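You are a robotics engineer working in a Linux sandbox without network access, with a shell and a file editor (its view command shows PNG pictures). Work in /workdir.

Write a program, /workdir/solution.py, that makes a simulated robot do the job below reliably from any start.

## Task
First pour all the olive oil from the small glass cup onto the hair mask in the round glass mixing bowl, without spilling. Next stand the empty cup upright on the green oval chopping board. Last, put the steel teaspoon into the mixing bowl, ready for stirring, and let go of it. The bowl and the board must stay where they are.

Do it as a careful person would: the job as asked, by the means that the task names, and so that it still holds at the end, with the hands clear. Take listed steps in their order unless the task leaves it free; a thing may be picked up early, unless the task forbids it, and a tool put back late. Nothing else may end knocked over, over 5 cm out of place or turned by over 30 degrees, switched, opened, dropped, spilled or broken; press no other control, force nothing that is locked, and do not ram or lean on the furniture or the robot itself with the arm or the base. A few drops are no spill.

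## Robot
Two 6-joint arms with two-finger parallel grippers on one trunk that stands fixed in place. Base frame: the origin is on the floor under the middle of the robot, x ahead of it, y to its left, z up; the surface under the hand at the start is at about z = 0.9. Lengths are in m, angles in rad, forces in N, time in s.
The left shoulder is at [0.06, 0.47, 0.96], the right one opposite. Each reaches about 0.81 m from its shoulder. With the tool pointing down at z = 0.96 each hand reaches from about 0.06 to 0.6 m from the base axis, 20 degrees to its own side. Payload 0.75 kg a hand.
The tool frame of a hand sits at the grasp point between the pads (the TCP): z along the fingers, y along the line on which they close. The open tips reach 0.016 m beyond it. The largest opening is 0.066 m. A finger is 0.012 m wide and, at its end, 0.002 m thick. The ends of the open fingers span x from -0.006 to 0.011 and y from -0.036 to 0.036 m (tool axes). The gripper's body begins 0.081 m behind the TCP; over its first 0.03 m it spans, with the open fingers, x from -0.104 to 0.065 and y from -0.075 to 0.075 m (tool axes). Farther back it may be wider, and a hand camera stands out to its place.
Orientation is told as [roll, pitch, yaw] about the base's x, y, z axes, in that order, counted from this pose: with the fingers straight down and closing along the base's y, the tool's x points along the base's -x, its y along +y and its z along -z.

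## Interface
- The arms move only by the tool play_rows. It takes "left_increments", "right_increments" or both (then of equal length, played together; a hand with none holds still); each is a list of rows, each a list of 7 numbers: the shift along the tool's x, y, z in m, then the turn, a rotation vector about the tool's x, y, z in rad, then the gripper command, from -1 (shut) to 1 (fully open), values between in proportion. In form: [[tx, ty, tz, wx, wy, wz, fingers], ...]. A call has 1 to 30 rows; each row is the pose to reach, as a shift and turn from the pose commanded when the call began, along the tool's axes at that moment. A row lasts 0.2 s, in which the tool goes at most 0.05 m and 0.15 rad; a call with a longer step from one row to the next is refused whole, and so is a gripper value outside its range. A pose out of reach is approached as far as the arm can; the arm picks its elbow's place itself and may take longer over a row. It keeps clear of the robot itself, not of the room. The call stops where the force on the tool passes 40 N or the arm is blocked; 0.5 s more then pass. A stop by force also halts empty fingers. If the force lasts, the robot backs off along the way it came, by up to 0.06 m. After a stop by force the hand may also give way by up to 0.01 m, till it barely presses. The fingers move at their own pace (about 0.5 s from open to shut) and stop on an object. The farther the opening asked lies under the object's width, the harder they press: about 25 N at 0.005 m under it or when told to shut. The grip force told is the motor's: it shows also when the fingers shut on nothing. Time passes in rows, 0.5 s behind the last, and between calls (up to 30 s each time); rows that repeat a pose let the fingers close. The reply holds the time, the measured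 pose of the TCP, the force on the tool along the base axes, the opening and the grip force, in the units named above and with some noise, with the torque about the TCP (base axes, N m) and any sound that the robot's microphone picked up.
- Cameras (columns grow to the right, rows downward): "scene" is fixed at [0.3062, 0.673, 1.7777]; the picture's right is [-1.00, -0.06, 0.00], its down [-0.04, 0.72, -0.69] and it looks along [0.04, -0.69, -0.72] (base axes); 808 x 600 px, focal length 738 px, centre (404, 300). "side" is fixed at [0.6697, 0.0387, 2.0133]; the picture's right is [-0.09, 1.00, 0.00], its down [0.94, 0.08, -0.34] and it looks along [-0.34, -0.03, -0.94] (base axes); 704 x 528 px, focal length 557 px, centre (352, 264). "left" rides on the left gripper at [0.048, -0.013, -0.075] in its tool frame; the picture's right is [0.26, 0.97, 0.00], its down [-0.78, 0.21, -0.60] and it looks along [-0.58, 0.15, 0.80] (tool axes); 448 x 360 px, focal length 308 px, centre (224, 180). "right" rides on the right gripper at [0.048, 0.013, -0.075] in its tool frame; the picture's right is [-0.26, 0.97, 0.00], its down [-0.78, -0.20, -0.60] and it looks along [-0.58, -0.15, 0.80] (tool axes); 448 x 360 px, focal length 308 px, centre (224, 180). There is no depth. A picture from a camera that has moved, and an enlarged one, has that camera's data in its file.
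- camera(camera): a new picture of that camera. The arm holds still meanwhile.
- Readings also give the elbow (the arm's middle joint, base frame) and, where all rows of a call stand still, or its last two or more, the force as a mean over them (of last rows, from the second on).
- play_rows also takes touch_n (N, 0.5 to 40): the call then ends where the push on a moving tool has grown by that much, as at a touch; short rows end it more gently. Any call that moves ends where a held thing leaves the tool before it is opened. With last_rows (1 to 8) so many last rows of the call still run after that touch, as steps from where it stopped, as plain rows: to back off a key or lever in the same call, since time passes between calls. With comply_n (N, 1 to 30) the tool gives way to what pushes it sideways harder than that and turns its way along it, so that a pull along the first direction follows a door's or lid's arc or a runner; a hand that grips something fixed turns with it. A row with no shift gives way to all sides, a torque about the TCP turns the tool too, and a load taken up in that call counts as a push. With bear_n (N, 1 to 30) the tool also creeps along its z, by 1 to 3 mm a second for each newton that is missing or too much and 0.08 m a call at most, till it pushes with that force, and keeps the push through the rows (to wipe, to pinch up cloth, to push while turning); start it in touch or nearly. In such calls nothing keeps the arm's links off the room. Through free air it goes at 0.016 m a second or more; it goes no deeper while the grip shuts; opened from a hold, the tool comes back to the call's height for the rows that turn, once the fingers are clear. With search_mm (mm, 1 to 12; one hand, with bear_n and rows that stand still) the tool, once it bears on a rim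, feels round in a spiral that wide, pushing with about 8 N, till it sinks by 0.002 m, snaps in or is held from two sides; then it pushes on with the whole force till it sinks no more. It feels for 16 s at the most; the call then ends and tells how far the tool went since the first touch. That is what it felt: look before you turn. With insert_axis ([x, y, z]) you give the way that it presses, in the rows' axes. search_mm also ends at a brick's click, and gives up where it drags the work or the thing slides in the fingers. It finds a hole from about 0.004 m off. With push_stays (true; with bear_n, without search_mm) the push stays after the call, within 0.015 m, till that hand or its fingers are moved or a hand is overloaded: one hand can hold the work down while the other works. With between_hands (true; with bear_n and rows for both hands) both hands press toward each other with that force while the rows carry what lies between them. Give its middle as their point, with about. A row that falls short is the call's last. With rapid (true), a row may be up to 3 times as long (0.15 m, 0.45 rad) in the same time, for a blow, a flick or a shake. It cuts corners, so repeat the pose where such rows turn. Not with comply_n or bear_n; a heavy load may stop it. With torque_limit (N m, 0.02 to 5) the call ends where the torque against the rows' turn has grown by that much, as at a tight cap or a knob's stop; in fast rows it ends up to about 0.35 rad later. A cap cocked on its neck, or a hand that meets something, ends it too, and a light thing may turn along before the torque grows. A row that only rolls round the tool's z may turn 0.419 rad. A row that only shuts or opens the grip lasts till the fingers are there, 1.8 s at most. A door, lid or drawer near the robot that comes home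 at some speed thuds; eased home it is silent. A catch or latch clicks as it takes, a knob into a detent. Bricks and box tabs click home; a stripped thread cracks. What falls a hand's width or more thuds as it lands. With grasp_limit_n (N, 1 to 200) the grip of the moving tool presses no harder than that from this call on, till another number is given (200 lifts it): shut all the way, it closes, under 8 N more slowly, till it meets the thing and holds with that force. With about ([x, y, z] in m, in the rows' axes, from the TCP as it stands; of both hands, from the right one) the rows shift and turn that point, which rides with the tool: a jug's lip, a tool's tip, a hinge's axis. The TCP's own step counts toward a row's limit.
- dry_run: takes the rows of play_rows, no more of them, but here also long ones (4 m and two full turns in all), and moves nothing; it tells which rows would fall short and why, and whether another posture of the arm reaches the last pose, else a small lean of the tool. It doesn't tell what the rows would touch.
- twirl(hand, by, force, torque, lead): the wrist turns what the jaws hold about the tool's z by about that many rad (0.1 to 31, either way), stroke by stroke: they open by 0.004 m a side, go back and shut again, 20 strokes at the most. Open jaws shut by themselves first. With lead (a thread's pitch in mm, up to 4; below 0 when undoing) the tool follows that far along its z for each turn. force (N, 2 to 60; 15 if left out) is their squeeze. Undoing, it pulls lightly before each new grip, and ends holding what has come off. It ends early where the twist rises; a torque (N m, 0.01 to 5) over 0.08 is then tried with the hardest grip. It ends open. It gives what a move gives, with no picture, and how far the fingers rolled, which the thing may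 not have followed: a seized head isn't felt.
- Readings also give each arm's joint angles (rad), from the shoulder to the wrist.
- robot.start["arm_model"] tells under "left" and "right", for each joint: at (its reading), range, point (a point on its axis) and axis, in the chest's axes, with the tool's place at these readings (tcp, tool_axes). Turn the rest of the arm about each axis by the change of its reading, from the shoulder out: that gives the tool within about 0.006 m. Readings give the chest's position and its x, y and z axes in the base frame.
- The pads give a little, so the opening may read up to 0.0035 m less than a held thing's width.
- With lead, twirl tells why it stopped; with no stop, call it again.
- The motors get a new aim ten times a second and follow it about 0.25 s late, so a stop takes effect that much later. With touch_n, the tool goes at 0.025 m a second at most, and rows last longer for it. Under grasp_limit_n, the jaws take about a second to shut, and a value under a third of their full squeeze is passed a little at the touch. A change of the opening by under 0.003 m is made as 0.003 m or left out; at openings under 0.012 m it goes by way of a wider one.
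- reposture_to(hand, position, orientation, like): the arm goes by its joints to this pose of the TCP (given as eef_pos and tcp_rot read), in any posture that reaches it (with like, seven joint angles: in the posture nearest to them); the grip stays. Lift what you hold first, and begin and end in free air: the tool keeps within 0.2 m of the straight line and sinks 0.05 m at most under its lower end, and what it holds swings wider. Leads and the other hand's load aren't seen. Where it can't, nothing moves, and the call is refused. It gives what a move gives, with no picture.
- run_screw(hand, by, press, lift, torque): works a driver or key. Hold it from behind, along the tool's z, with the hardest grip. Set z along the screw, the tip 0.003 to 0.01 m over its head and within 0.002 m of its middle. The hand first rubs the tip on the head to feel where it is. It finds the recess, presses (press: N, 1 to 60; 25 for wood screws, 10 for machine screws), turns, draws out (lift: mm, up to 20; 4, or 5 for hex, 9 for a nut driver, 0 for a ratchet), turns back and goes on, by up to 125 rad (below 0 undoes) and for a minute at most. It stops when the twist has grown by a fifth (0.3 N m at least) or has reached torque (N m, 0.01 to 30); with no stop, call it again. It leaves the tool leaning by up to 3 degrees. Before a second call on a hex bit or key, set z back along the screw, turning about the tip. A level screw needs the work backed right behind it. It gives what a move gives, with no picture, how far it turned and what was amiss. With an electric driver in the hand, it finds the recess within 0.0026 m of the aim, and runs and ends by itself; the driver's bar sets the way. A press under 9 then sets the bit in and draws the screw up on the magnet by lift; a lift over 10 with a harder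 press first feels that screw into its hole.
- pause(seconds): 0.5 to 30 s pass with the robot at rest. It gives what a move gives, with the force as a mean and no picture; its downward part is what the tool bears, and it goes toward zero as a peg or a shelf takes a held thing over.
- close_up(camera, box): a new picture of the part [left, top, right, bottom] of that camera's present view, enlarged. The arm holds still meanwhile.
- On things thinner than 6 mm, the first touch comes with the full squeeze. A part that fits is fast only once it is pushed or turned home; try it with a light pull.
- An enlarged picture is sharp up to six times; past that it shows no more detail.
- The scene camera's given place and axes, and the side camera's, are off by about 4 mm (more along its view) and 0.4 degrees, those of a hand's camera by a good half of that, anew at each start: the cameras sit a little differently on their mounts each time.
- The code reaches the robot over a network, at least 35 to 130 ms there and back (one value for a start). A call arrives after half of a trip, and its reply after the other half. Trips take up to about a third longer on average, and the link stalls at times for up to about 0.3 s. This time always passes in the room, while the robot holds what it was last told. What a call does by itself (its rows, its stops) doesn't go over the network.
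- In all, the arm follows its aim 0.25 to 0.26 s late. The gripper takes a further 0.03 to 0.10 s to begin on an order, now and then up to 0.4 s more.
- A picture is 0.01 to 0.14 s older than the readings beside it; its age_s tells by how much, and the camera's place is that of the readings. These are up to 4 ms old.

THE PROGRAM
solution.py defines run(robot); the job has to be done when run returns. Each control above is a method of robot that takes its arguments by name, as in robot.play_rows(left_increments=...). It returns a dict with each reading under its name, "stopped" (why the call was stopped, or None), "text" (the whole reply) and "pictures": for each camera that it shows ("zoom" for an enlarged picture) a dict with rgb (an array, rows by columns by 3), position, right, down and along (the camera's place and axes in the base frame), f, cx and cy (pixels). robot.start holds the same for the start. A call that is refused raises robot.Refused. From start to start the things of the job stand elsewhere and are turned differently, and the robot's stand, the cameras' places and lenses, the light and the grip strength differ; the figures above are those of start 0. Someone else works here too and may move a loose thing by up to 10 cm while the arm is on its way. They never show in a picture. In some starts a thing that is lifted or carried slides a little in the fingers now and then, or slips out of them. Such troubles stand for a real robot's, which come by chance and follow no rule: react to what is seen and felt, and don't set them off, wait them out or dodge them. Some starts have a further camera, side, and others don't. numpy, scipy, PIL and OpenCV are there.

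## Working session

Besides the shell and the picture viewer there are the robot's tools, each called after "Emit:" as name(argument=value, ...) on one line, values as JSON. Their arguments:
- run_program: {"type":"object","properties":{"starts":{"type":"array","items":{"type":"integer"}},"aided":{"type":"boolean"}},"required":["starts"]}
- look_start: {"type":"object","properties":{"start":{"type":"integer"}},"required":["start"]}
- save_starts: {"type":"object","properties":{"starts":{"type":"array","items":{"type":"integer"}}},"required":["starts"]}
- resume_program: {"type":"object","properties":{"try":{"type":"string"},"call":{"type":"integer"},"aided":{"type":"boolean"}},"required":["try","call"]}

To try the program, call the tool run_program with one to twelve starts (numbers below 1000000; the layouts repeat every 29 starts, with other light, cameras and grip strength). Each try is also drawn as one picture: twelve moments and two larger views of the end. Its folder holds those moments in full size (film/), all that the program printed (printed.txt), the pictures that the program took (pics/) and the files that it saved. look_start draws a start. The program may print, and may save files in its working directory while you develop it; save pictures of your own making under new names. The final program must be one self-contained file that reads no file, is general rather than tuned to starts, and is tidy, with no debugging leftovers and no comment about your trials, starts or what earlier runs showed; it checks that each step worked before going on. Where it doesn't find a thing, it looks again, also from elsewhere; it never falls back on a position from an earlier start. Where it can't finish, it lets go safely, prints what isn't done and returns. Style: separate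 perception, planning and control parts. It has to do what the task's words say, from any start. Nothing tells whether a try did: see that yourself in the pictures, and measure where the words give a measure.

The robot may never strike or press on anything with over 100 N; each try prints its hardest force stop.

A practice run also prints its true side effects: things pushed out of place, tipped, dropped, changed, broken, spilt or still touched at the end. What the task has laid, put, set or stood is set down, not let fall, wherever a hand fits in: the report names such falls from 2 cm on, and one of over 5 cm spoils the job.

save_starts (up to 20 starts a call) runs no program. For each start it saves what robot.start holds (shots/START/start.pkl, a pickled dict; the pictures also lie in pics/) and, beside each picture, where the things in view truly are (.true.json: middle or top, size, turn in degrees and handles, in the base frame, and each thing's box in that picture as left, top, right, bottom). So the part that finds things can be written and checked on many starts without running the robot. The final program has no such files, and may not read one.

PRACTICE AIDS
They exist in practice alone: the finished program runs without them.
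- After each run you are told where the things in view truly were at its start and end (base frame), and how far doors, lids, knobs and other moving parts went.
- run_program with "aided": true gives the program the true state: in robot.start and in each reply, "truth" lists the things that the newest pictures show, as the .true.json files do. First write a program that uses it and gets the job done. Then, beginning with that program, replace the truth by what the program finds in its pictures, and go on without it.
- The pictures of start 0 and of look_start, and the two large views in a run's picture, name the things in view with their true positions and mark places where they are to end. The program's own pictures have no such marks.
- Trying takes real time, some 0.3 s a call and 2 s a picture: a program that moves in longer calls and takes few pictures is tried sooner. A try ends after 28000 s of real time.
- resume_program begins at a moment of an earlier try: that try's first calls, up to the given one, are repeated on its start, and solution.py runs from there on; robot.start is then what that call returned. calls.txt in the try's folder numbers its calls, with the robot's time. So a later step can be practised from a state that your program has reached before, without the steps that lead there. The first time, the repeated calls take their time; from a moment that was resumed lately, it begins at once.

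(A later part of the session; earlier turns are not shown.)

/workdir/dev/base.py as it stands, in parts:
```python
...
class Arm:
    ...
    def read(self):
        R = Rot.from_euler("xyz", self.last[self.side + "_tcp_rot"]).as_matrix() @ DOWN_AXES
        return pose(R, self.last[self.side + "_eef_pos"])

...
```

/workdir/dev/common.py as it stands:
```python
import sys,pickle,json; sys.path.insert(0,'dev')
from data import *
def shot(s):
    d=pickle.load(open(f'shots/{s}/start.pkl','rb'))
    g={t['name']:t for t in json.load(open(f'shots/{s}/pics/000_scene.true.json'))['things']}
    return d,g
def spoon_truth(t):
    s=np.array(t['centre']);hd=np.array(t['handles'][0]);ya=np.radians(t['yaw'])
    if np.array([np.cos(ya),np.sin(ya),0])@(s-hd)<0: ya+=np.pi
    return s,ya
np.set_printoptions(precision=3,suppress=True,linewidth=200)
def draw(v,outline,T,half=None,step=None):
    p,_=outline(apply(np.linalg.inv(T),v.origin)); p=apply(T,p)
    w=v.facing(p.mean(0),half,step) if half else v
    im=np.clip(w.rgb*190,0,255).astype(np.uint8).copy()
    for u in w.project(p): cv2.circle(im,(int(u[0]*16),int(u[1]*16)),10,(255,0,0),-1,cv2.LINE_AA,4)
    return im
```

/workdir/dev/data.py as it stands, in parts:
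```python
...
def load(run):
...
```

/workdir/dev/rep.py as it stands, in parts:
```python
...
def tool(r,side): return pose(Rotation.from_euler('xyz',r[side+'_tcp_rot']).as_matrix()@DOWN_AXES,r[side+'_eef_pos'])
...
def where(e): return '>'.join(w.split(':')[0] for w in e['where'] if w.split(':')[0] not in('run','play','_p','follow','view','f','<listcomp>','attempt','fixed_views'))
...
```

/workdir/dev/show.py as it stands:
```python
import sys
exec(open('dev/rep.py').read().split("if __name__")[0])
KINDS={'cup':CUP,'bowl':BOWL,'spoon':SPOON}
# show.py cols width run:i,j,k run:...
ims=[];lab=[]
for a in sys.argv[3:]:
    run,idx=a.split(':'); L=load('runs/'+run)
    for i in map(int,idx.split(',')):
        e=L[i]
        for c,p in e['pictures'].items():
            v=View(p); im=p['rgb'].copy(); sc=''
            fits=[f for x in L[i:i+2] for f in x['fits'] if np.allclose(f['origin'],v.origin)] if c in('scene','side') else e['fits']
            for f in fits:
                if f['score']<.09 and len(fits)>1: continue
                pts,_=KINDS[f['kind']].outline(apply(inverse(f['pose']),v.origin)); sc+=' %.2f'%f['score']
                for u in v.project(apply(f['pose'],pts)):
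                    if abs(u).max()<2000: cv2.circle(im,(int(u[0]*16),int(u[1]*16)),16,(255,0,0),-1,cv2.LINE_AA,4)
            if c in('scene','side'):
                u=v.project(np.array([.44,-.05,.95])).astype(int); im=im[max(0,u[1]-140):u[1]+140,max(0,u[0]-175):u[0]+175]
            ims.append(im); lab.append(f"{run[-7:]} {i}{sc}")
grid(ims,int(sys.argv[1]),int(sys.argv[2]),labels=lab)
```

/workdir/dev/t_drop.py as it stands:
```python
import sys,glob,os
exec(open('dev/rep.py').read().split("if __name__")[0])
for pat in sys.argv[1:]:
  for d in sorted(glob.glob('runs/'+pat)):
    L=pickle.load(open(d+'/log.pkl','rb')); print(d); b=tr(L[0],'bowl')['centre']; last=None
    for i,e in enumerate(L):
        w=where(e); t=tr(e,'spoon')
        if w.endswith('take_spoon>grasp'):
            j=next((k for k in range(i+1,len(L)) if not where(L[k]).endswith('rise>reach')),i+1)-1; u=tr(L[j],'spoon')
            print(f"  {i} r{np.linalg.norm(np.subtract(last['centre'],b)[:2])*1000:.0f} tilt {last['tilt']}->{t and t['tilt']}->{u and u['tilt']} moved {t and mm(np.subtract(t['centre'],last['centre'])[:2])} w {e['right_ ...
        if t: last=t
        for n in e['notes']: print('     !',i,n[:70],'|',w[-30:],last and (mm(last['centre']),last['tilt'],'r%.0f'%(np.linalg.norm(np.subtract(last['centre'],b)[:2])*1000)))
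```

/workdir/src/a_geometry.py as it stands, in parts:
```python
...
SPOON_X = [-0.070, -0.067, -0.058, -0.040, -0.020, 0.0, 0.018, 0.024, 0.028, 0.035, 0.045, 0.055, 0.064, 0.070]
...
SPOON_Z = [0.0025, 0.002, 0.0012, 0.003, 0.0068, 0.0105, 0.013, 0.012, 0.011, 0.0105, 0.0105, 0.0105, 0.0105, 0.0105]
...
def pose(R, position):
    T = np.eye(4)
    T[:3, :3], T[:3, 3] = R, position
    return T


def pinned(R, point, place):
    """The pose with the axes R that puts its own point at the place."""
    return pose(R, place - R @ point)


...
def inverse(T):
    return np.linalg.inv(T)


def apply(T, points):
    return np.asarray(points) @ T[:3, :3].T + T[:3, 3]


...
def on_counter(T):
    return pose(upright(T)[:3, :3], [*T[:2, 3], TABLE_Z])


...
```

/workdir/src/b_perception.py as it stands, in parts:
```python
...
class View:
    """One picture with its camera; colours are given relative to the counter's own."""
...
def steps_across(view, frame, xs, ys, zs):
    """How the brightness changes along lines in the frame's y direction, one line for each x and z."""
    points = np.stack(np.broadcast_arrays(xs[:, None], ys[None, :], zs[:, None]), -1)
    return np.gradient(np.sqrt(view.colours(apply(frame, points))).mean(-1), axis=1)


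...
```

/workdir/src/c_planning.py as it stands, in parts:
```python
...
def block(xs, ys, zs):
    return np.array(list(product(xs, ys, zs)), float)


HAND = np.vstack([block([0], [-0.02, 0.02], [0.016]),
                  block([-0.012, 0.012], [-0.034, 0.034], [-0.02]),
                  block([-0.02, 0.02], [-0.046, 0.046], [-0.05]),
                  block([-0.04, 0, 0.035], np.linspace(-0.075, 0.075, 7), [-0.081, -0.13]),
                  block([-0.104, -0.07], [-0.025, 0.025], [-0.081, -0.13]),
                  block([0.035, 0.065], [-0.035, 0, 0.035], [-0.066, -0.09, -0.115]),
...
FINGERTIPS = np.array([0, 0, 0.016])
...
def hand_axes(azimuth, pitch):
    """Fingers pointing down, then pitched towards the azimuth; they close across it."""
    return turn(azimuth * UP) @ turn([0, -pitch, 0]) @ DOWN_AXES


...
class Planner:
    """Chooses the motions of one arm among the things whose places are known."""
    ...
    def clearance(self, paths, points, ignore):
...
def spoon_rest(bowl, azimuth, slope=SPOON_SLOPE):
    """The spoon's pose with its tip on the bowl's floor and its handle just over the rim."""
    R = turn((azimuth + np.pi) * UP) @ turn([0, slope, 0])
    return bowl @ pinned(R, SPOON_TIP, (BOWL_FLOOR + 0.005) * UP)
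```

```bash
cd /workdir; python3 dev/t_drop.py '020_*'; python3 dev/rep.py 020_start45 0 127 | cut -c1-260
```

```text
runs/020_start45
     ! 15 the spoon is not where it was expected | e_spoon>approach_spoon>recheck ('[507 -213 907]', 18, 'r216')
     ! 97 the spoon does not lie in the fingers as it should | check_hold>set_back>rise>reach ('[478 -136 942]', 103, 'r136')
     ! 127 the spoon was not found | n>approach_spoon>sight>look_at ('[478 -136 942]', 103, 'r136')
runs/020_start46
runs/020_start47
     ! 89 the fingers did not close on the spoon as they should | k>take_spoon>grasp>set_fingers ('[441 -320 907]', 13, 'r213')
     ! 215 the spoon slipped out of the fingers | _run>carry ('[377 -372 907]', 0, 'r248')
     ! 292 the spoon lay too close to the bowl | _run>pick>take_spoon>reach ('[405 -307 907]', 1, 'r189')
runs/020_start49
     ! 243 the spoon lay too close to the bowl | _run>pick>take_spoon>reach ('[481 -141 907]', 18, 'r141')
     ! 275 the fingers did not close on the spoon as they should | k>take_spoon>grasp>set_fingers ('[481 -143 916]', 90, 'r143')
0  
1 _run>survey scene
2 _run>survey side {bowl 0.14 1.00 [469 -3 971] d[0 -2 1] r[0 0 1]} {bowl 0.20 1.00 [468 -1 970] d[-1 0 0] r[0 0 2]} {cup 0.22 1.00 [385 148 954] d[-2 2 3] r[0 0 2]} {cup 0.25 1.00 [384 150 954] d[0 1 3] r[0 0 0]} {spoon 0.20 1.00 [455 -184 901] d[7 -3 1] r[0 
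3 _run>sight>look_at>travel  t9 [394 -87 1114] lag[0 1 2] w66.0 Fz-6 | [455 -180 907] tilt 0 z[900 914]
4 _run>sight>look_at right {bowl 0.18 0.95 [472 -3 964] d[3 5 -6] r[-2  0 -1]}
5 _run>pick>survey scene
6 _run>pick>survey side {spoon 0.21 1.00 [455 -184 901] d[5 -5 1] r[0 0 2]} {spoon 0.10 1.00 [519 -542 900] d[-3 0 0] r[0 0 3]} {spoon 0.10 1.00 [730 -89 900] d[2 -1 0] r[0 0 6]} {spoon 0.10 1.00 [479 -453 900] d[4 1 0] r[0 0 2]}
7 pproach_spoon>sight>look_at>travel  t15 [376 -241 1032] lag[-1 -2 9] w66.0 Fz4 | [455 -180 907] tilt 0 z[900 914]
8 spoon>approach_spoon>sight>look_at right {spoon 0.20 1.00 [454 -185 895] d[10 4 -5] r[-1  0  2]} {spoon 0.18 0.44 [361 -238 914] d[-15 -3 14] r[ 0 -2 -5]} {spoon 0.13 0.90 [523 -36 883] d[-6 3 -17] r[-1 -2  2]}
9 k>take_spoon>approach_spoon>travel  t17 [430 -202 1026] lag[2 0 0] w66.0 Fz-7 | [455 -180 907] tilt 0 z[900 914]
10 >take_spoon>approach_spoon>recheck right {spoon 0.16 0.86 [453 -185 900] d[-1 0 0] r[0 1 0]}
11 run>pick>take_spoon>approach_spoon  t20 [475 -170 986] lag[0 0 -1] w32.0 Fz-7 | [455 -180 907] tilt 0 z[900 914]
12 ck>take_spoon>approach_spoon>reach  t22 [469 -174 933] lag[-1 1 12] w32.0 Fz4 | [507 -213 907] tilt 18 z[896 919]
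13 ck>take_spoon>approach_spoon>reach  t23 [468 -173 937] lag[-1 0 20] w32.0 Fz1 | [507 -213 907] tilt 18 z[896 919]
14 ck>take_spoon>approach_spoon>reach  t24 [468 -173 943] lag[-1 0 23] w32.0 Fz-6 | [507 -213 907] tilt 18 z[896 919]
15 >take_spoon>approach_spoon>recheck right {spoon 0.05 0.61 [453 -189 901] d[-1 -4 1] r[0 0 2]} the spoon is not where it was expected
16 _run>step_back>rise>reach  t27 [454 -183 1024] lag[-3 -2 22] w32.0 Fz-8 | [507 -213 907] tilt 18 z[896 919]
17 _run>pick>survey scene
18 _run>pick>survey side {spoon 0.17 1.00 [508 -218 900] d[-1 1 0] r[ 0  0 -6]} {spoon 0.14 1.00 [474 -453 899] d[0 2 -1] r[ 0  0 10]} {spoon 0.09 1.00 [519 -542 901] d[-3 0 1] r[0 0 3]} {spoon 0.11 0.95 [733 -88 900] d[4 -2 0] r[0 0 5]}
19 pproach_spoon>sight>look_at>travel  t32 [423 -265 1031] lag[-2 -2 10] w66.0 Fz4 | [507 -213 907] tilt 18 z[896 919]
20 spoon>approach_spoon>sight>look_at right {spoon 0.18 1.00 [502 -220 900] d[2 0 0] r[0 1 0]} {spoon 0.13 0.53 [431 -272 901] d[-4 1 1] r[-2 -1 -1]} {spoon 0.16 0.72 [575 -322 886] d[13 -2 -14] r[0 4 0]}
21 k>take_spoon>approach_spoon>travel  t35 [472 -247 1025] lag[1 -1 1] w66.0 Fz-7 | [507 -213 907] tilt 18 z[896 919]
22 >take_spoon>approach_spoon>recheck right {spoon 0.16 0.96 [503 -219 899] d[1 0 -1] r[ 0 -1  1]}
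23 run>pick>take_spoon>approach_spoon  t38 [503 -223 986] lag[1 3 1] w32.0 Fz-4 | [507 -213 907] tilt 18 z[896 919]
24 ck>take_spoon>approach_spoon>reach  t40 [506 -218 951] lag[-2 1 -4] w32.0 Fz6 | [507 -213 907] tilt 18 z[896 919]
25 ck>take_spoon>approach_spoon>reach  t40 [503 -218 945] lag[-2 1 -3] w32.0 Fz3 | [507 -213 907] tilt 18 z[896 919]
26 >take_spoon>approach_spoon>recheck right {spoon 0.18 0.76 [506 -215 900] d[3 4 0] r[-2  1  0]}
27 ck>take_spoon>approach_spoon>reach  t42 [505 -216 927] lag[0 1 -2] w32.0 Fz3 | [507 -213 907] tilt 18 z[896 919]
28 un>pick>take_spoon>straddle_handle right
29 ake_spoon>straddle_handle>sidestep  t43 [505 -215 926] lag[1 0 0] w32.0 Fz-0 | [507 -213 907] tilt 18 z[896 919]
30 ake_spoon>straddle_handle>sidestep  t44 [506 -217 924] lag[2 0 1] w32.0 Fz-2 | [507 -213 907] tilt 18 z[896 919]
31 e_spoon>straddle_handle>touch_down  t45 [506 -217 924] lag[2 0 1] w32.0 Fz-1 | [507 -213 907] tilt 18 z[896 919]
32 e_spoon>straddle_handle>touch_down  t46 [507 -217 923] lag[1 0 -1] w32.0 Fz4 | [507 -213 907] tilt 18 z[896 919]
33 e_spoon>straddle_handle>touch_down  t47 [509 -216 921] lag[-1 -1 -3] w32.0 Fz6 | [507 -213 907] tilt 18 z[896 919]
34 e_spoon>straddle_handle>touch_down  t48 [508 -216 917] lag[0 -1 -2] w32.0 Fz6 | [507 -213 907] tilt 18 z[896 919]
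35 e_spoon>straddle_handle>touch_down  t49 [509 -216 916] lag[-1 -1 -5] w31.9 Fz10 | [507 -213 907] tilt 18 z[896 919]
36 e_spoon>straddle_handle>touch_down  t50 [509 -216 916] lag[-1 -1 -8] w31.5 Fz16 | [507 -213 907] tilt 18 z[896 919]
37 e_spoon>straddle_handle>touch_down  t51 [509 -216 916] lag[-1 -1 -3] w31.6 Fz6 | [507 -213 907] tilt 18 z[896 919]
38 e_spoon>straddle_handle>touch_down  t51 [508 -217 916] lag[0 0 2] w32.0 Fz-2 | [507 -213 907] tilt 18 z[896 919]
39 un>pick>take_spoon>straddle_handle right
40 >pick>take_spoon>grasp>set_fingers  t53 [508 -217 915] lag[0 0 2] w4.9 Fz5 | [508 -213 907] tilt 1 z[900 914]
41 _run>pick>take_spoon>rise>reach  t55 [508 -217 944] lag[1 0 14] w4.9 Fz-7 | [508 -213 935] tilt 2 z[926 944]
42 _run>pick>take_spoon>rise>reach  t56 [508 -217 947] lag[1 0 22] w4.9 Fz-8 | [508 -213 939] tilt 2 z[930 948]
43 _run>pick>take_spoon>check_hold right {spoon 0.29 0.44 [507 -221 931] d[-1 -4 0] r[-11   6   4]}
44 _run>carry  t60 [489 -164 1042] lag[1 0 2] w4.9 Fz-9 | [488 -157 1037] tilt 22 z[1003 1070]
45 _run>release>set_fingers  t63 [489 -164 1042] lag[1 0 2] w12.0 Fz3 | [473 -139 907] tilt 18 z[896 919]
46 _run>step_back>release>set_fingers  t65 [489 -164 1042] lag[1 0 2] w31.9 Fz4 | [473 -139 907] tilt 18 z[896 919]
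47 _run>step_back>rise>reach  t68 [470 -178 1102] lag[-5 -3 22] w31.9 Fz-7 | [473 -139 907] tilt 18 z[896 919]
48 _run>step_back>rise>reach  t69 [466 -181 1122] lag[-6 -4 21] w31.9 Fz-7 | [473 -139 907] tilt 18 z[896 919]
49 _run>pick>survey scene
50 _run>pick>survey side {spoon 0.14 1.00 [474 -146 899] d[-2 2 -1] r[ 0  0 -1]} {spoon 0.23 1.00 [472 -140 899] d[1 -1 -1] r[0 0 2]} {spoon 0.11 0.88 [519 -550 901] d[-3 -2 1] r[ 0  0 -1]} {spoon 0.09 1.00 [231 -289 899] d[9 9 -1] r[0 0 2]}
51 pproach_spoon>sight>look_at>travel  t75 [396 -201 1029] lag[-2 -1 12] w65.9 Fz4 | [473 -139 907] tilt 18 z[896 919]
52 spoon>approach_spoon>sight>look_at right {spoon 0.18 1.00 [477 -142 892] d[10 4 -8] r[ 3 -4 -1]} {spoon 0.10 0.95 [526 -70 894] d[-17 0 -6] r[-1 -4  3]}
53 k>take_spoon>approach_spoon>travel  t80 [482 -180 1025] lag[1 -1 1] w65.9 Fz-10 | [473 -139 907] tilt 18 z[896 919]
54 >take_spoon>approach_spoon>recheck right {spoon 0.19 0.93 [473 -145 902] d[-4 -3 2] r[-2 -1 -3]}
55 run>pick>take_spoon>approach_spoon  t82 [472 -122 984] lag[-1 1 2] w31.9 Fz-9 | [473 -139 907] tilt 18 z[896 919]
56 ck>take_spoon>approach_spoon>reach  t84 [471 -126 924] lag[0 1 23] w31.9 Fz2 | [473 -139 907] tilt 18 z[896 919]
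57 ck>take_spoon>approach_spoon>reach  t85 [471 -125 945] lag[-1 0 23] w31.9 Fz0 | [473 -139 907] tilt 18 z[896 919]
58 >take_spoon>approach_spoon>recheck right {spoon 0.13 0.62 [466 -144 900] d[-6 1 0] r[ 0  0 -6]}
59 ck>take_spoon>approach_spoon>reach  t87 [466 -130 930] lag[0 0 21] w31.9 Fz2 | [473 -139 907] tilt 18 z[896 919]
60 un>pick>take_spoon>straddle_handle right
61 ake_spoon>straddle_handle>sidestep  t88 [473 -130 941] lag[1 0 10] w31.9 Fz-5 | [473 -139 907] tilt 18 z[896 919]
62 ake_spoon>straddle_handle>sidestep  t89 [475 -130 944] lag[1 0 7] w31.9 Fz-6 | [473 -139 907] tilt 18 z[896 919]
63 e_spoon>straddle_handle>touch_down  t90 [476 -129 945] lag[0 0 6] w31.9 Fz-5 | [473 -139 907] tilt 18 z[896 919]
64 e_spoon>straddle_handle>touch_down  t91 [476 -129 945] lag[0 0 2] w31.9 Fz2 | [473 -139 907] tilt 18 z[896 919]
65 e_spoon>straddle_handle>touch_down  t92 [476 -129 942] lag[0 0 2] w31.9 Fz6 | [473 -139 907] tilt 18 z[896 919]
66 e_spoon>straddle_handle>touch_down  t93 [476 -129 939] lag[0 -1 2] w31.9 Fz5 | [473 -139 907] tilt 18 z[896 919]
67 e_spoon>straddle_handle>touch_down  t94 [476 -129 935] lag[0 0 2] w31.9 Fz5 | [473 -139 907] tilt 18 z[896 919]
68 e_spoon>straddle_handle>touch_down  t95 [476 -129 933] lag[0 0 1] w31.9 Fz3 | [473 -139 907] tilt 18 z[896 919]
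69 e_spoon>straddle_handle>touch_down  t96 [476 -129 928] lag[-1 0 1] w31.9 Fz6 | [473 -139 907] tilt 18 z[896 919]
70 e_spoon>straddle_handle>touch_down  t97 [476 -130 926] lag[-1 0 1] w31.9 Fz2 | [473 -139 907] tilt 18 z[896 919]
71 e_spoon>straddle_handle>touch_down  t98 [476 -129 923] lag[-1 0 0] w31.9 Fz5 | [473 -139 907] tilt 18 z[896 919]
72 e_spoon>straddle_handle>touch_down  t99 [477 -129 921] lag[-1 0 -1] w31.9 Fz5 | [473 -139 907] tilt 18 z[896 919]
73 e_spoon>straddle_handle>touch_down  t100 [477 -129 917] lag[-1 0 -1] w31.9 Fz6 | [473 -139 907] tilt 18 z[896 919]
74 e_spoon>straddle_handle>touch_down  t101 [477 -129 916] lag[-1 0 -3] w32.2 Fz14 | [473 -139 907] tilt 18 z[896 919]
75 e_spoon>straddle_handle>touch_down  t102 [477 -129 916] lag[-2 0 -7] w32.4 Fz17 | [473 -139 907] tilt 18 z[896 919]
76 e_spoon>straddle_handle>touch_down  t102 [477 -129 916] lag[-1 0 -2] w32.1 Fz4 | [473 -139 907] tilt 18 z[896 919]
77 e_spoon>straddle_handle>touch_down  t103 [476 -130 917] lag[0 0 2] w31.9 Fz-3 | [473 -139 907] tilt 18 z[896 919]
78 un>pick>take_spoon>straddle_handle right
79 ake_spoon>straddle_handle>sidestep  t104 [476 -130 917] lag[-1 0 2] w31.9 Fz4 | [473 -139 907] tilt 18 z[896 919]
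80 ake_spoon>straddle_handle>sidestep  t105 [476 -130 917] lag[-3 1 2] w31.9 Fz4 | [473 -139 907] tilt 18 z[896 919]
81 ake_spoon>straddle_handle>sidestep  t106 [475 -131 916] lag[-3 1 3] w31.6 Fz11 | [473 -139 907] tilt 18 z[896 919]
82 e_spoon>straddle_handle>touch_down  t106 [475 -131 916] lag[-3 1 3] w31.6 Fz10 | [473 -139 907] tilt 18 z[896 919]
83 e_spoon>straddle_handle>touch_down  t108 [476 -131 916] lag[-3 1 -1] w31.9 Fz14 | [473 -139 907] tilt 18 z[896 919]
84 e_spoon>straddle_handle>touch_down  t108 [475 -131 916] lag[-3 1 4] w31.6 Fz0 | [473 -139 907] tilt 18 z[896 919]
85 un>pick>take_spoon>straddle_handle right
86 >pick>take_spoon>grasp>set_fingers  t110 [475 -130 916] lag[-3 1 4] w5.2 Fz6 | [474 -138 907] tilt 20 z[895 919]
87 _run>pick>take_spoon>rise>reach  t112 [473 -132 947] lag[-1 2 13] w5.2 Fz-7 | [472 -140 938] tilt 20 z[926 950]
88 _run>pick>take_spoon>rise>reach  t113 [474 -130 957] lag[-1 2 12] w2.0 Fz-8 | [476 -139 948] tilt 92 z[920 977]
89 _run>pick>take_spoon>check_hold right
90 ke_spoon>check_hold>set_back>carry  t118 [473 -130 969] lag[1 1 0] w2.0 Fz-4 | [475 -138 957] tilt 98 z[922 993]
91 oon>check_hold>set_back>touch_down  t119 [476 -129 956] lag[-2 0 -3] w2.0 Fz7 | [478 -136 943] tilt 99 z[893 992]
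92 oon>check_hold>set_back>touch_down  t120 [476 -129 955] lag[-2 0 -6] w2.0 Fz18 | [478 -136 942] tilt 101 z[892 992]
93 oon>check_hold>set_back>touch_down  t121 [476 -129 954] lag[-2 0 -9] w2.0 Fz18 | [478 -136 942] tilt 102 z[892 992]
94 oon>check_hold>set_back>touch_down  t122 [476 -129 954] lag[-2 0 -4] w2.0 Fz4 | [478 -136 942] tilt 103 z[892 991]
95 _hold>set_back>release>set_fingers  t125 [476 -129 954] lag[-2 0 -4] w32.0 Fz1 | [478 -136 942] tilt 103 z[892 992]
96 oon>check_hold>set_back>rise>reach  t127 [461 -141 996] lag[-2 -1 24] w32.0 Fz-8 | [478 -136 942] tilt 103 z[892 992]
97 oon>check_hold>set_back>rise>reach  t129 [461 -141 1025] lag[-3 -1 24] w32.0 Fz-5 | [478 -136 942] tilt 103 z[892 992] the spoon does not lie in the fingers as it should
98 _run>step_back>rise>reach  t132 [424 -170 1109] lag[-5 -4 20] w32.0 Fz-4 | [478 -136 942] tilt 103 z[892 992]
99 _run>pick>survey scene
100 _run>pick>survey side {spoon 0.14 1.00 [476 -453 899] d[2 3 -1] r[ 0  0 11]} {spoon 0.10 1.00 [519 -544 900] d[-3 -3 0] r[ 0  0 -1]} {spoon 0.11 0.95 [733 -89 899] d[4 -2 -1] r[0 0 5]}
101 pproach_spoon>sight>look_at>travel  t138 [400 -202 1030] lag[-2 -2 12] w66.0 Fz4 | [478 -136 942] tilt 103 z[892 992]
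102 spoon>approach_spoon>sight>look_at right {spoon 0.14 1.00 [496 -129 899] d[-1 8 -1] r[ 3  2 -5]} {spoon 0.10 1.00 [579 -72 896] d[24 -2 -4] r[-1 -3  9]} {spoon 0.11 0.77 [521 -208 885] d[11 4 -15] r[1 1 4]}
103 >approach_spoon>sight>spots>travel  t142 [303 -469 1154] lag[-3 -1 7] w66.0 Fz-6 | [478 -136 942] tilt 103 z[892 992]
104 >approach_spoon>sight>spots>survey scene
105 >approach_spoon>sight>spots>survey side {spoon 0.09 1.00 [529 -550 900] d[6 4 0] r[0 0 0]} {spoon 0.09 1.00 [519 -543 900] d[-3 -1 0] r[0 0 2]} {spoon 0.11 0.95 [732 -88 900] d[3 -2 0] r[0 0 5]}
106 pproach_spoon>sight>look_at>travel  t148 [398 -204 1044] lag[1 1 -3] w66.0 Fz4 | [478 -136 942] tilt 103 z[892 992]
107 spoon>approach_spoon>sight>look_at right {spoon 0.13 1.00 [513 -128 874] d[17 6 -26] r[ 0 -1 -9]} {spoon 0.10 0.80 [512 -214 910] d[-2 -8 10] r[-2 -1  3]} {spoon 0.13 1.00 [567 -78 902] d[12 -7 2] r[-6 -3 11]}
108 pproach_spoon>sight>look_at>travel  t151 [306 -264 1035] lag[-2 -1 6] w66.0 Fz5 | [478 -136 942] tilt 103 z[892 992]
109 spoon>approach_spoon>sight>look_at right {spoon 0.15 1.00 [521 -159 912] d[18 -16 12] r[-4  2  3]} {spoon 0.11 1.00 [464 -209 898] d[2 2 -2] r[0 2 2]} {spoon 0.11 0.97 [505 -63 881] d[0 -7 -19] r[-6  0 -3]}
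110 pproach_spoon>sight>look_at>travel  t154 [432 -251 1040] lag[2 1 1] w66.0 Fz-6 | [478 -136 942] tilt 103 z[892 992]
111 spoon>approach_spoon>sight>look_at right {spoon 0.18 0.90 [568 -323 886] d[7 -18 -14] r[  4   9 -11]}
112 pproach_spoon>sight>look_at>travel  t157 [321 -129 1036] lag[-1 0 5] w66.0 Fz2 | [478 -136 942] tilt 103 z[892 992]
113 spoon>approach_spoon>sight>look_at right {spoon 0.11 0.83 [465 -64 902] d[5 -2 2] r[-1 -1  2]} {spoon 0.11 0.83 [424 -2 892] d[18 0 -8] r[ 0  2 -1]} {spoon 0.10 0.92 [359 -66 893] d[-9 -3 -7] r[-3  0 -6]}
114 pproach_spoon>sight>look_at>travel  t159 [445 -118 1040] lag[1 0 2] w66.0 Fz-7 | [478 -136 942] tilt 103 z[892 992]
115 spoon>approach_spoon>sight>look_at right {spoon 0.10 0.94 [647 -59 883] d[-2 6 -17] r[0 3 2]} {spoon 0.11 1.00 [590 -62 891] d[21 2 -9] r[0 0 5]} {spoon 0.09 0.88 [503 -109 897] d[-3 -8 -3] r[-1 -1  1]}
116 pproach_spoon>sight>look_at>travel  t164 [288 -384 1039] lag[-1 -1 2] w66.0 Fz6 | [478 -136 942] tilt 103 z[892 992]
117 spoon>approach_spoon>sight>look_at right {spoon 0.12 0.75 [375 -457 899] d[-9 -2 -1] r[ 0 -1  1]}
118 pproach_spoon>sight>look_at>travel  t166 [419 -374 1040] lag[5 -1 1] w66.0 Fz-4 | [478 -136 942] tilt 103 z[892 992]
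119 spoon>approach_spoon>sight>look_at right {spoon 0.15 0.80 [487 -463 876] d[16 -8 -24] r[2 1 3]} {spoon 0.14 0.61 [548 -486 904] d[-5 -14 4] r[ 1  0 -2]} {spoon 0.19 0.83 [571 -301 880] d[-6 4 -20] r[-5  8 11]}
120 pproach_spoon>sight>look_at>travel  t171 [332 12 1037] lag[-1 2 4] w66.0 Fz-8 | [478 -136 942] tilt 103 z[892 992]
121 spoon>approach_spoon>sight>look_at right {spoon 0.12 1.00 [375 203 873] d[24 -8 -27] r[-4  1  3]} {spoon 0.10 0.89 [356 159 917] d[5 20 17] r[-1  0  3]}
122 pproach_spoon>sight>look_at>travel  t174 [442 6 1022] lag[2 1 3] w66.0 Fz-5 | [478 -136 942] tilt 103 z[892 992]
123 spoon>approach_spoon>sight>look_at right {spoon 0.10 0.67 [438 126 911] d[-14 11 11] r[-3  2  3]} {spoon 0.14 0.61 [637 4 900] d[-3 2 0] r[ 0  1 -2]} {spoon 0.15 1.00 [573 77 879] d[17 -14 -21] r[-6  6  4]}
124 pproach_spoon>sight>look_at>travel  t180 [283 -490 1040] lag[-2 0 1] w66.0 Fz5 | [478 -136 942] tilt 103 z[892 992]
125 spoon>approach_spoon>sight>look_at right {spoon 0.13 1.00 [463 -460 893] d[2 0 -7] r[-1 -3  1]} {spoon 0.15 1.00 [502 -518 904] d[-1 0 4] r[-2 -1  5]} {spoon 0.16 1.00 [549 -620 891] d[20 20 -9] r[ 3  6 -3]}
126 pproach_spoon>sight>look_at>travel  t183 [416 -494 1041] lag[4 0 0] w66.0 Fz-4 | [478 -136 942] tilt 103 z[892 992]
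127 spoon>approach_spoon>sight>look_at right {spoon 0.11 0.99 [528 -532 920] d[14 -17 20] r[-1  0  3]} {spoon 0.17 0.70 [478 -457 885] d[11 1 -15] r[1 0 6]} {spoon 0.12 0.82 [573 -458 887] d[11 1 -13] r[-1  0 -3]} the spoon was not found
```

```bash
cd /workdir; sed -i "s/w.endswith('take_spoon>grasp')/w.endswith('take_spoon>grasp>set_fingers')/" dev/t_drop.py; python3 dev/t_drop.py '020_*' | cut -c1-150; python3 dev/show.py 3 448 020_start45:58,60,78,85,89,102
```

```text
runs/020_start45
     ! 15 the spoon is not where it was expected | e_spoon>approach_spoon>recheck ('[507 -213 907]', 18, 'r216')
  40 r216 tilt 18->1->2 moved [1 0] w 4.9->4.9
  86 r139 tilt 18->20->92 moved [1 1] w 5.2->2.0
     ! 97 the spoon does not lie in the fingers as it should | check_hold>set_back>rise>reach ('[478 -136 942]', 103, 'r136')
     ! 127 the spoon was not found | n>approach_spoon>sight>look_at ('[478 -136 942]', 103, 'r136')
runs/020_start46
  28 r217 tilt 0->2->2 moved [0 -2] w 5.3->5.3
  70 r162 tilt 176->177->176 moved [0 2] w 5.9->5.9
  104 r200 tilt 176->176->176 moved [0 1] w 5.9->5.9
  145 r177 tilt 176->178->178 moved [-2 -4] w 5.6->5.6
  200 r129 tilt 0->1->5 moved [-1 0] w 5.6->5.6
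  230 r197 tilt 0->2->3 moved [0 0] w 5.9->5.9
  263 r218 tilt 18->18->18 moved [1 0] w 5.6->5.6
  302 r194 tilt 13->14->14 moved [0 1] w 5.3->5.3
  343 r169 tilt 176->173->173 moved [0 -1] w 4.6->4.6
runs/020_start47
  35 r231 tilt 0->6->14 moved [-3 -2] w 5.5->5.5
  89 r213 tilt 13->13->13 moved [0 0] w 0.0->0.0
     ! 89 the fingers did not close on the spoon as they should | k>take_spoon>grasp>set_fingers ('[441 -320 907]', 13, 'r213')
  125 r213 tilt 13->8->8 moved [-1 -2] w 5.5->5.5
  163 r157 tilt 5->4->15 moved [1 0] w 5.5->5.5
  211 r235 tilt 0->1->1 moved [0 0] w 5.5->5.5
     ! 215 the spoon slipped out of the fingers | _run>carry ('[377 -372 907]', 0, 'r248')
  251 r248 tilt 0->8->8 moved [-3 -2] w 5.5->5.5
     ! 292 the spoon lay too close to the bowl | _run>pick>take_spoon>reach ('[405 -307 907]', 1, 'r189')
  332 r190 tilt 0->2->4 moved [1 -1] w 5.5->5.5
  373 r176 tilt 13->9->9 moved [0 1] w 5.9->5.9
  426 r188 tilt 18->18->18 moved [1 2] w 5.9->5.9
  456 r241 tilt 18->16->34 moved [-1 -2] w 5.5->5.5
runs/020_start49
  39 r270 tilt 0->2->2 moved [-1 0] w 5.5->5.5
  89 r131 tilt 18->16->16 moved [0 -1] w 6.5->6.5
  143 r170 tilt 18->18->18 moved [-1 1] w 5.5->5.5
  177 r217 tilt 18->19->20 moved [-1 0] w 5.5->5.5
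  211 r208 tilt 18->18->18 moved [-1 1] w 5.7->5.7
     ! 243 the spoon lay too close to the bowl | _run>pick>take_spoon>reach ('[481 -141 907]', 18, 'r141')
  275 r141 tilt 18->90->90 moved [0 -2] w 0.3->0.3
     ! 275 the fingers did not close on the spoon as they should | k>take_spoon>grasp>set_fingers ('[481 -143 916]', 90, 'r143')
  320 r149 tilt 18->1->2 moved [1 2] w 4.7->4.7
  381 r143 tilt 176->177->177 moved [-2 -2] w 6.0->6.0
  415 r202 tilt 176->178->177 moved [-2 -2] w 6.0->6.0
  464 r179 tilt 176->178->178 moved [-5 3] w 6.0->6.0
```

View /workdir/dev/t.png

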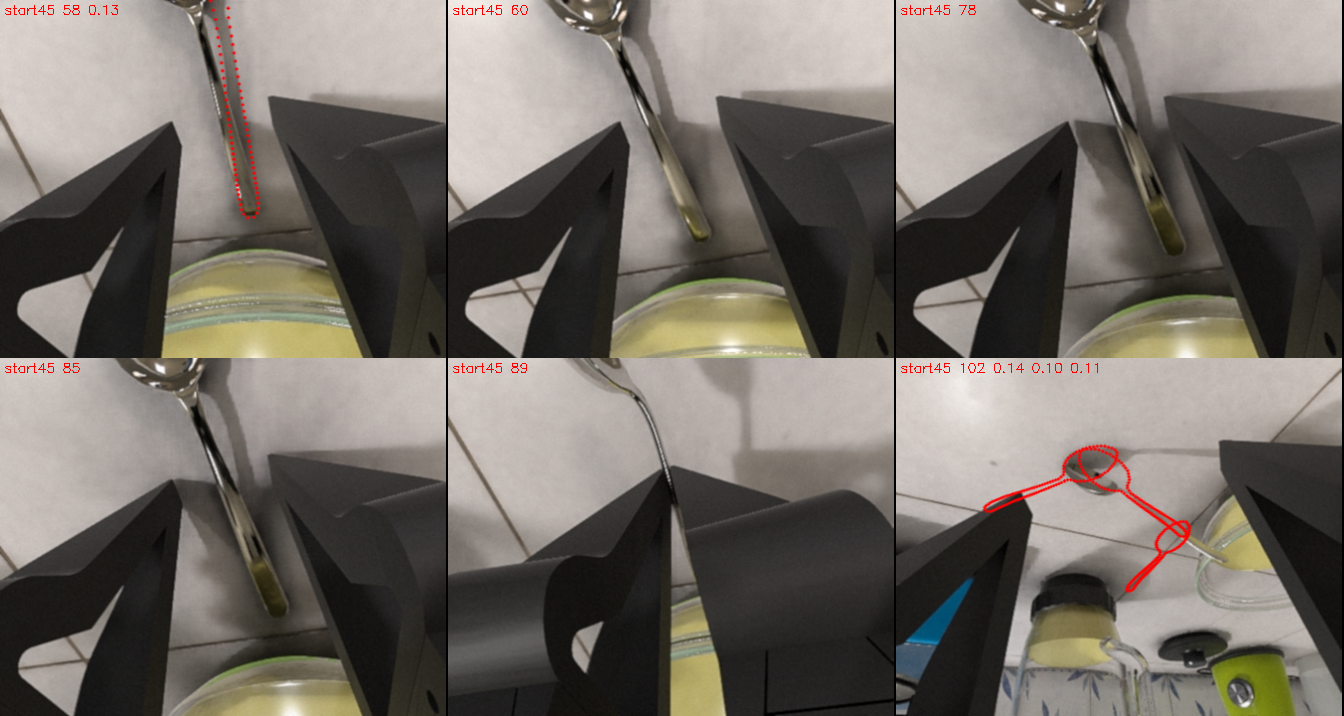

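```bash
cd /workdir; python3 dev/rep.py 020_start47 58 90 | cut -c1-170 | grep -v touch_down; python3 - <<'E'
import pickle
L=pickle.load(open('runs/020_start47/log.pkl','rb'))
print([i for i in range(55,90) if L[i]['call']=='camera' and 'right' in L[i]['pictures']])
E
```

```text
67 un>pick>take_spoon>straddle_handle right
68 ake_spoon>straddle_handle>sidestep  t96 [346 -286 916] lag[1 4 1] w32.0 Fz-3 | [441 -320 907] tilt 13 z[897 918]
69 ake_spoon>straddle_handle>sidestep  t97 [348 -283 916] lag[1 4 2] w32.0 Fz-4 | [441 -320 907] tilt 13 z[897 918]
75 un>pick>take_spoon>straddle_handle right
76 ake_spoon>straddle_handle>sidestep  t102 [342 -292 916] lag[-2 -2 5] w31.6 Fz2 | [441 -320 907] tilt 13 z[897 918]
77 ake_spoon>straddle_handle>sidestep  t103 [338 -297 916] lag[-2 -2 5] w31.6 Fz2 | [441 -320 907] tilt 13 z[897 918]
82 un>pick>take_spoon>straddle_handle right
83 ake_spoon>straddle_handle>sidestep  t108 [343 -289 917] lag[2 4 2] w32.0 Fz-3 | [441 -320 907] tilt 13 z[897 918]
84 ake_spoon>straddle_handle>sidestep  t109 [347 -284 917] lag[1 4 2] w32.0 Fz-3 | [441 -320 907] tilt 13 z[897 918]
89 >pick>take_spoon>grasp>set_fingers  t114 [348 -283 916] lag[1 3 1] w0.0 Fz0 | [441 -320 907] tilt 13 z[897 918] the fingers did not close on the spoon as they should
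90 _run>step_back>release>set_fingers  t117 [348 -283 916] lag[0 4 1] w32.0 Fz3 | [441 -320 907] tilt 13 z[897 918]
[55, 67, 75, 82]
```

```bash
cd /workdir; python3 dev/rep.py 020_start47 44 58 | cut -c1-250; python3 dev/show.py 3 448 020_start47:49,51,55,67,75,82
```

```text
44 _run>step_back>rise>reach  t65 [380 -311 1127] lag[1 -1 -3] w32.4 Fz5 | [373 -287 907] tilt 13 z[897 918]
45 _run>pick>survey scene
46 _run>pick>survey side {spoon 0.20 1.00 [380 -285 901] d[1 0 1] r[0 0 3]} {spoon 0.22 1.00 [369 -283 901] d[0 0 1] r[0 0 0]}
47 pproach_spoon>sight>look_at>travel  t72 [286 -335 1038] lag[-1 0 3] w65.9 Fz7 | [373 -287 907] tilt 13 z[897 918]
48 spoon>approach_spoon>sight>look_at right {spoon 0.15 1.00 [371 -281 878] d[8 10 -22] r[ 0 -1 -6]} {spoon 0.10 1.00 [427 -329 909] d[-16 1 9] r[1 3 1]} {spoon 0.16 1.00 [505 -150 882] d[2 15 -18] r[ -9   2 -11]}
49 k>take_spoon>approach_spoon>travel  t78 [390 -300 1025] lag[2 1 1] w65.9 Fz-8 | [373 -287 907] tilt 13 z[897 918]
50 >take_spoon>approach_spoon>recheck right {spoon 0.14 0.86 [366 -284 899] d[-5 -3 -1] r[0 0 3]}
51 run>pick>take_spoon>approach_spoon  t80 [362 -277 980] lag[-2 1 7] w32.0 Fz4 | [373 -287 907] tilt 13 z[897 918]
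52 ck>take_spoon>approach_spoon>reach  t82 [356 -276 949] lag[-1 0 4] w32.0 Fz4 | [441 -320 907] tilt 13 z[897 918]
53 >take_spoon>approach_spoon>recheck right {spoon 0.20 0.42 [357 -296 900] d[-10 -12 0] r[-1 -1  5]}
54 ck>take_spoon>approach_spoon>reach  t84 [345 -289 926] lag[-2 1 6] w32.0 Fz0 | [441 -320 907] tilt 13 z[897 918]
55 un>pick>take_spoon>straddle_handle right
56 ake_spoon>straddle_handle>sidestep  t85 [340 -293 926] lag[0 -1 6] w32.0 Fz1 | [441 -320 907] tilt 13 z[897 918]
57 e_spoon>straddle_handle>touch_down  t86 [340 -294 926] lag[0 0 6] w32.0 Fz-1 | [441 -320 907] tilt 13 z[897 918]
58 e_spoon>straddle_handle>touch_down  t87 [341 -294 924] lag[-1 0 4] w32.0 Fz2 | [441 -320 907] tilt 13 z[897 918]
```

View /workdir/dev/t.png

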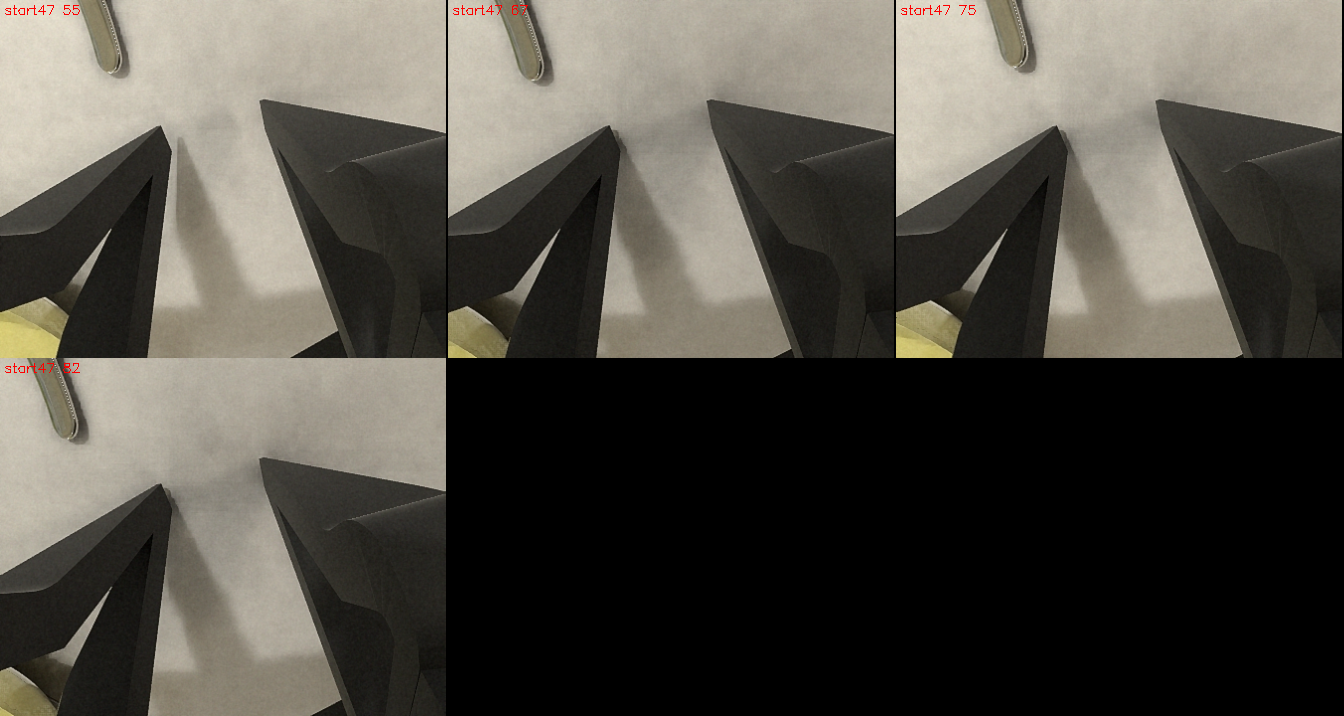

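```bash
cd /workdir; cat > dev/t_gl.py <<'E'
import sys,glob
exec(open('dev/rep.py').read().split("if __name__")[0])
for pat in sys.argv[1:]:
  for d in sorted(glob.glob('runs/'+pat)):
    L=load(d); sp=None; out=[]
    for i,e in enumerate(L):
        w=where(e)
        if w.endswith('approach_spoon>recheck') and e['fits']: sp=on_counter(e['fits'][0]['pose'])
        if w.endswith('straddle_handle') and e['call']=='camera':
            v=View(e['pictures']['right']); x=apply(inverse(sp),apply(tool(e,'right'),FINGERTIPS))[0]
            xs, ys = np.linspace(x - 0.016, x + 0.02, 30), np.arange(-0.01, 0.01, 0.0002)
            g=(steps_across(v, sp, xs, ys, np.interp(xs, SPOON_X, SPOON_Z)) ** 2).mean(0)
            g=np.convolve(g,np.ones(33),'same')
            out.append('%d:%.3f'%(i,g.max()))
    print(d,' '.join(out))
E
python3 dev/t_gl.py '020_*'
```

```text
Traceback (most recent call last):
  File "/workdir/dev/t_gl.py", line 10, in <module>
    v=View(e['pictures']['right']); x=apply(inverse(sp),apply(tool(e,'right'),FINGERTIPS))[0]
                                                              ~~~~^^^^^^^^^^^
  File "<string>", line 5, in tool
KeyError: 'right_tcp_rot'
```

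```bash
cd /workdir; sed -i "s/tool(e,'right'),FINGERTIPS/tool(next(x for x in L[i::-1] if 'right_tcp_rot' in x),'right'),FINGERTIPS/" dev/t_gl.py; python3 dev/t_gl.py '020_*'
```

```text
runs/020_start45 28:0.046 39:0.052 60:0.074 78:0.121 85:0.124
runs/020_start46 17:0.158 27:0.168 51:0.211 61:0.244 69:0.220 92:0.100 103:0.175 125:0.171 136:0.237 144:0.198 165:0.238 182:0.344 189:0.302 199:0.307 219:0.255 229:0.303 251:0.151 262:0.171 283:0.099 294:0.155 301:0.142 322:0.217 332:0.234 342:0.266
runs/020_start47 15:0.357 26:0.406 34:0.432 55:0.000 67:0.014 75:0.033 82:0.021 104:0.219 116:0.259 124:0.286 144:0.275 154:0.301 162:0.348 182:0.261 192:0.339 200:0.329 210:0.348 230:0.303 241:0.378 250:0.455 271:0.361 281:0.351 290:0.376 310:0.268 324:0.364 331:0.367 354:0.244 364:0.280 372:0.289 391:0.220 401:0.309 409:0.299 417:0.314 447:0.148 455:0.190
runs/020_start49 18:0.130 29:0.185 38:0.180 59:0.178 70:0.188 77:0.194 88:0.186 108:0.128 118:0.161 127:0.181 136:0.160 165:0.105 176:0.140 200:0.148 210:0.155 233:0.072 240:0.121 259:0.083 274:0.130 289:0.051 300:0.093 309:0.067 319:0.091 343:0.083 355:0.108 362:0.116 373:0.117 402:0.088 414:0.138 435:0.230 448:0.222 456:0.227 463:0.220
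```

```bash
cd /workdir; cat > dev/t_cl.py <<'E'
exec(open('dev/rep.py').read().split("if __name__")[0])
bowl=pose(np.eye(3),[.45,0,.9]); P=Planner(None,{'bowl':bowl})
F=np.vstack([HAND, block([-0.006,0.011],[-0.018,0.018],np.linspace(-0.04,0.016,8))])
for x in (-0.025,-0.012,0):
    o=[]
    for p in (0,-.15,-.3,-.45):
        T=pinned(hand_axes(np.pi,p),FINGERTIPS,np.array([x,0,0]))
        R=spoon_rest(bowl,0.)@T
        tip=apply(R,FINGERTIPS)
        o.append('%.0f/%.0f (tip z %.0f r %.0f)'%(P.clearance(R[None],HAND[2:],('counter',))[0]*1000,P.clearance(R[None],F,('counter',))[0]*1000,(tip[2]-.9)*1000,np.hypot(*(tip[:2]-[.45,0]))*1000))
    print(x,o)
E
python3 dev/t_cl.py; cat dev/t_plan.py | head -50
```

```text
-0.025 ['20/4 (tip z 70 r 63)', '32/3 (tip z 70 r 63)', '34/2 (tip z 70 r 63)', '35/1 (tip z 70 r 63)']
-0.012 ['11/11 (tip z 60 r 54)', '20/10 (tip z 60 r 54)', '30/10 (tip z 60 r 54)', '29/9 (tip z 60 r 54)']
0 ['4/4 (tip z 52 r 46)', '9/9 (tip z 52 r 46)', '24/12 (tip z 52 r 46)', '25/13 (tip z 52 r 46)']
for f in 'a_geometry c_planning'.split(): exec(open(f'src/{f}.py').read())
exec(open('dev/common.py').read())
import time
def info(P,c,hold):
    c=np.array(c); low=[apply(T@hold.pose,BODIES[hold.name])[:,2].min()-.9 for T in c]
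    q=P.kin.joints(c)
    return f"room {P.kin.room(c).min():.1f} clr {P.clearance(c,body(hold),(hold.name,'counter')).min()*1000:.0f} low {min(low)*1000:.0f}/{np.median(low)*1000:.0f}/{max(low)*1000:.0f} dq {np.abs(np.diff(q,axis=0)).max():.2f}"
for s in range(29):
    d,g=shot(s)
    P=lambda n,yaw=0:pose(turn(yaw*UP),[*g[n]['centre'][:2],.9])
    sp,ya=spoon_truth(g['teaspoon'])
    places=dict(cup=P('small glass cup'),bowl=P('glass mixing bowl'),board=P('oval chopping board'),spoon=P('teaspoon',ya)); places['jug']=shifted(places['board'],[.213,-.455,0])
    K={a:Kinematics(d['arm_model'][a],np.array(d['chest position'])) for a in('left','right')}
    L,R=Planner(K['left'],places),Planner(K['right'],places)
    t=time.time(); out=f'{s}'
    try:
        pinch,az=L.cup_pinch(places['cup'],places['bowl']); G=pose(turn(az*UP),places['cup'][:3,3])@pinch; hold=Hold('cup',inverse(pinch))
        path=L.pour(places['bowl'],hold); r=L.kin.room(np.array(path)); C=path[0]@hold.pose
        out+=f" pour {r.min():.1f}@{r.argmin()} lip {np.linalg.norm((apply(C,CUP_LIP)-places['bowl'][:3,3])[:2])*1000:.0f}"
        out+=" | "+info(L,L.carry(L.above(G,.04),path[0],hold),hold)
        T=L.set_down(places['board'],hold); out+=" | "+info(L,L.carry(path[0],shifted(T,.06*UP),hold),hold)
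        places['cup']=places['board']
        pn=R.spoon_pinch(places['spoon']); sp=pn.pose; out+=f" {pn.x} {pn.square} {turn_vector(sp[:3,:3]@hand_axes(np.pi,0).T).round(2)}"; G=places['spoon']@sp; hs=Hold('spoon',inverse(sp))
        a=R.spoon_azimuth(places['bowl'],hs); T=over_bowl(spoon_rest(places['bowl'],a)@inverse(hs.pose),a,.09)
        out+=" | "+info(R,R.carry(R.above(G,.04),T,hs),hs)
        R.carry(T,shifted(G,.04*UP),hs); R.carry(shifted(G,.04*UP),shifted(G,.04*UP),hs)
    except Trouble as e: out+=' !!'+str(e)
    print(out,'%.1fs'%(time.time()-t))
```

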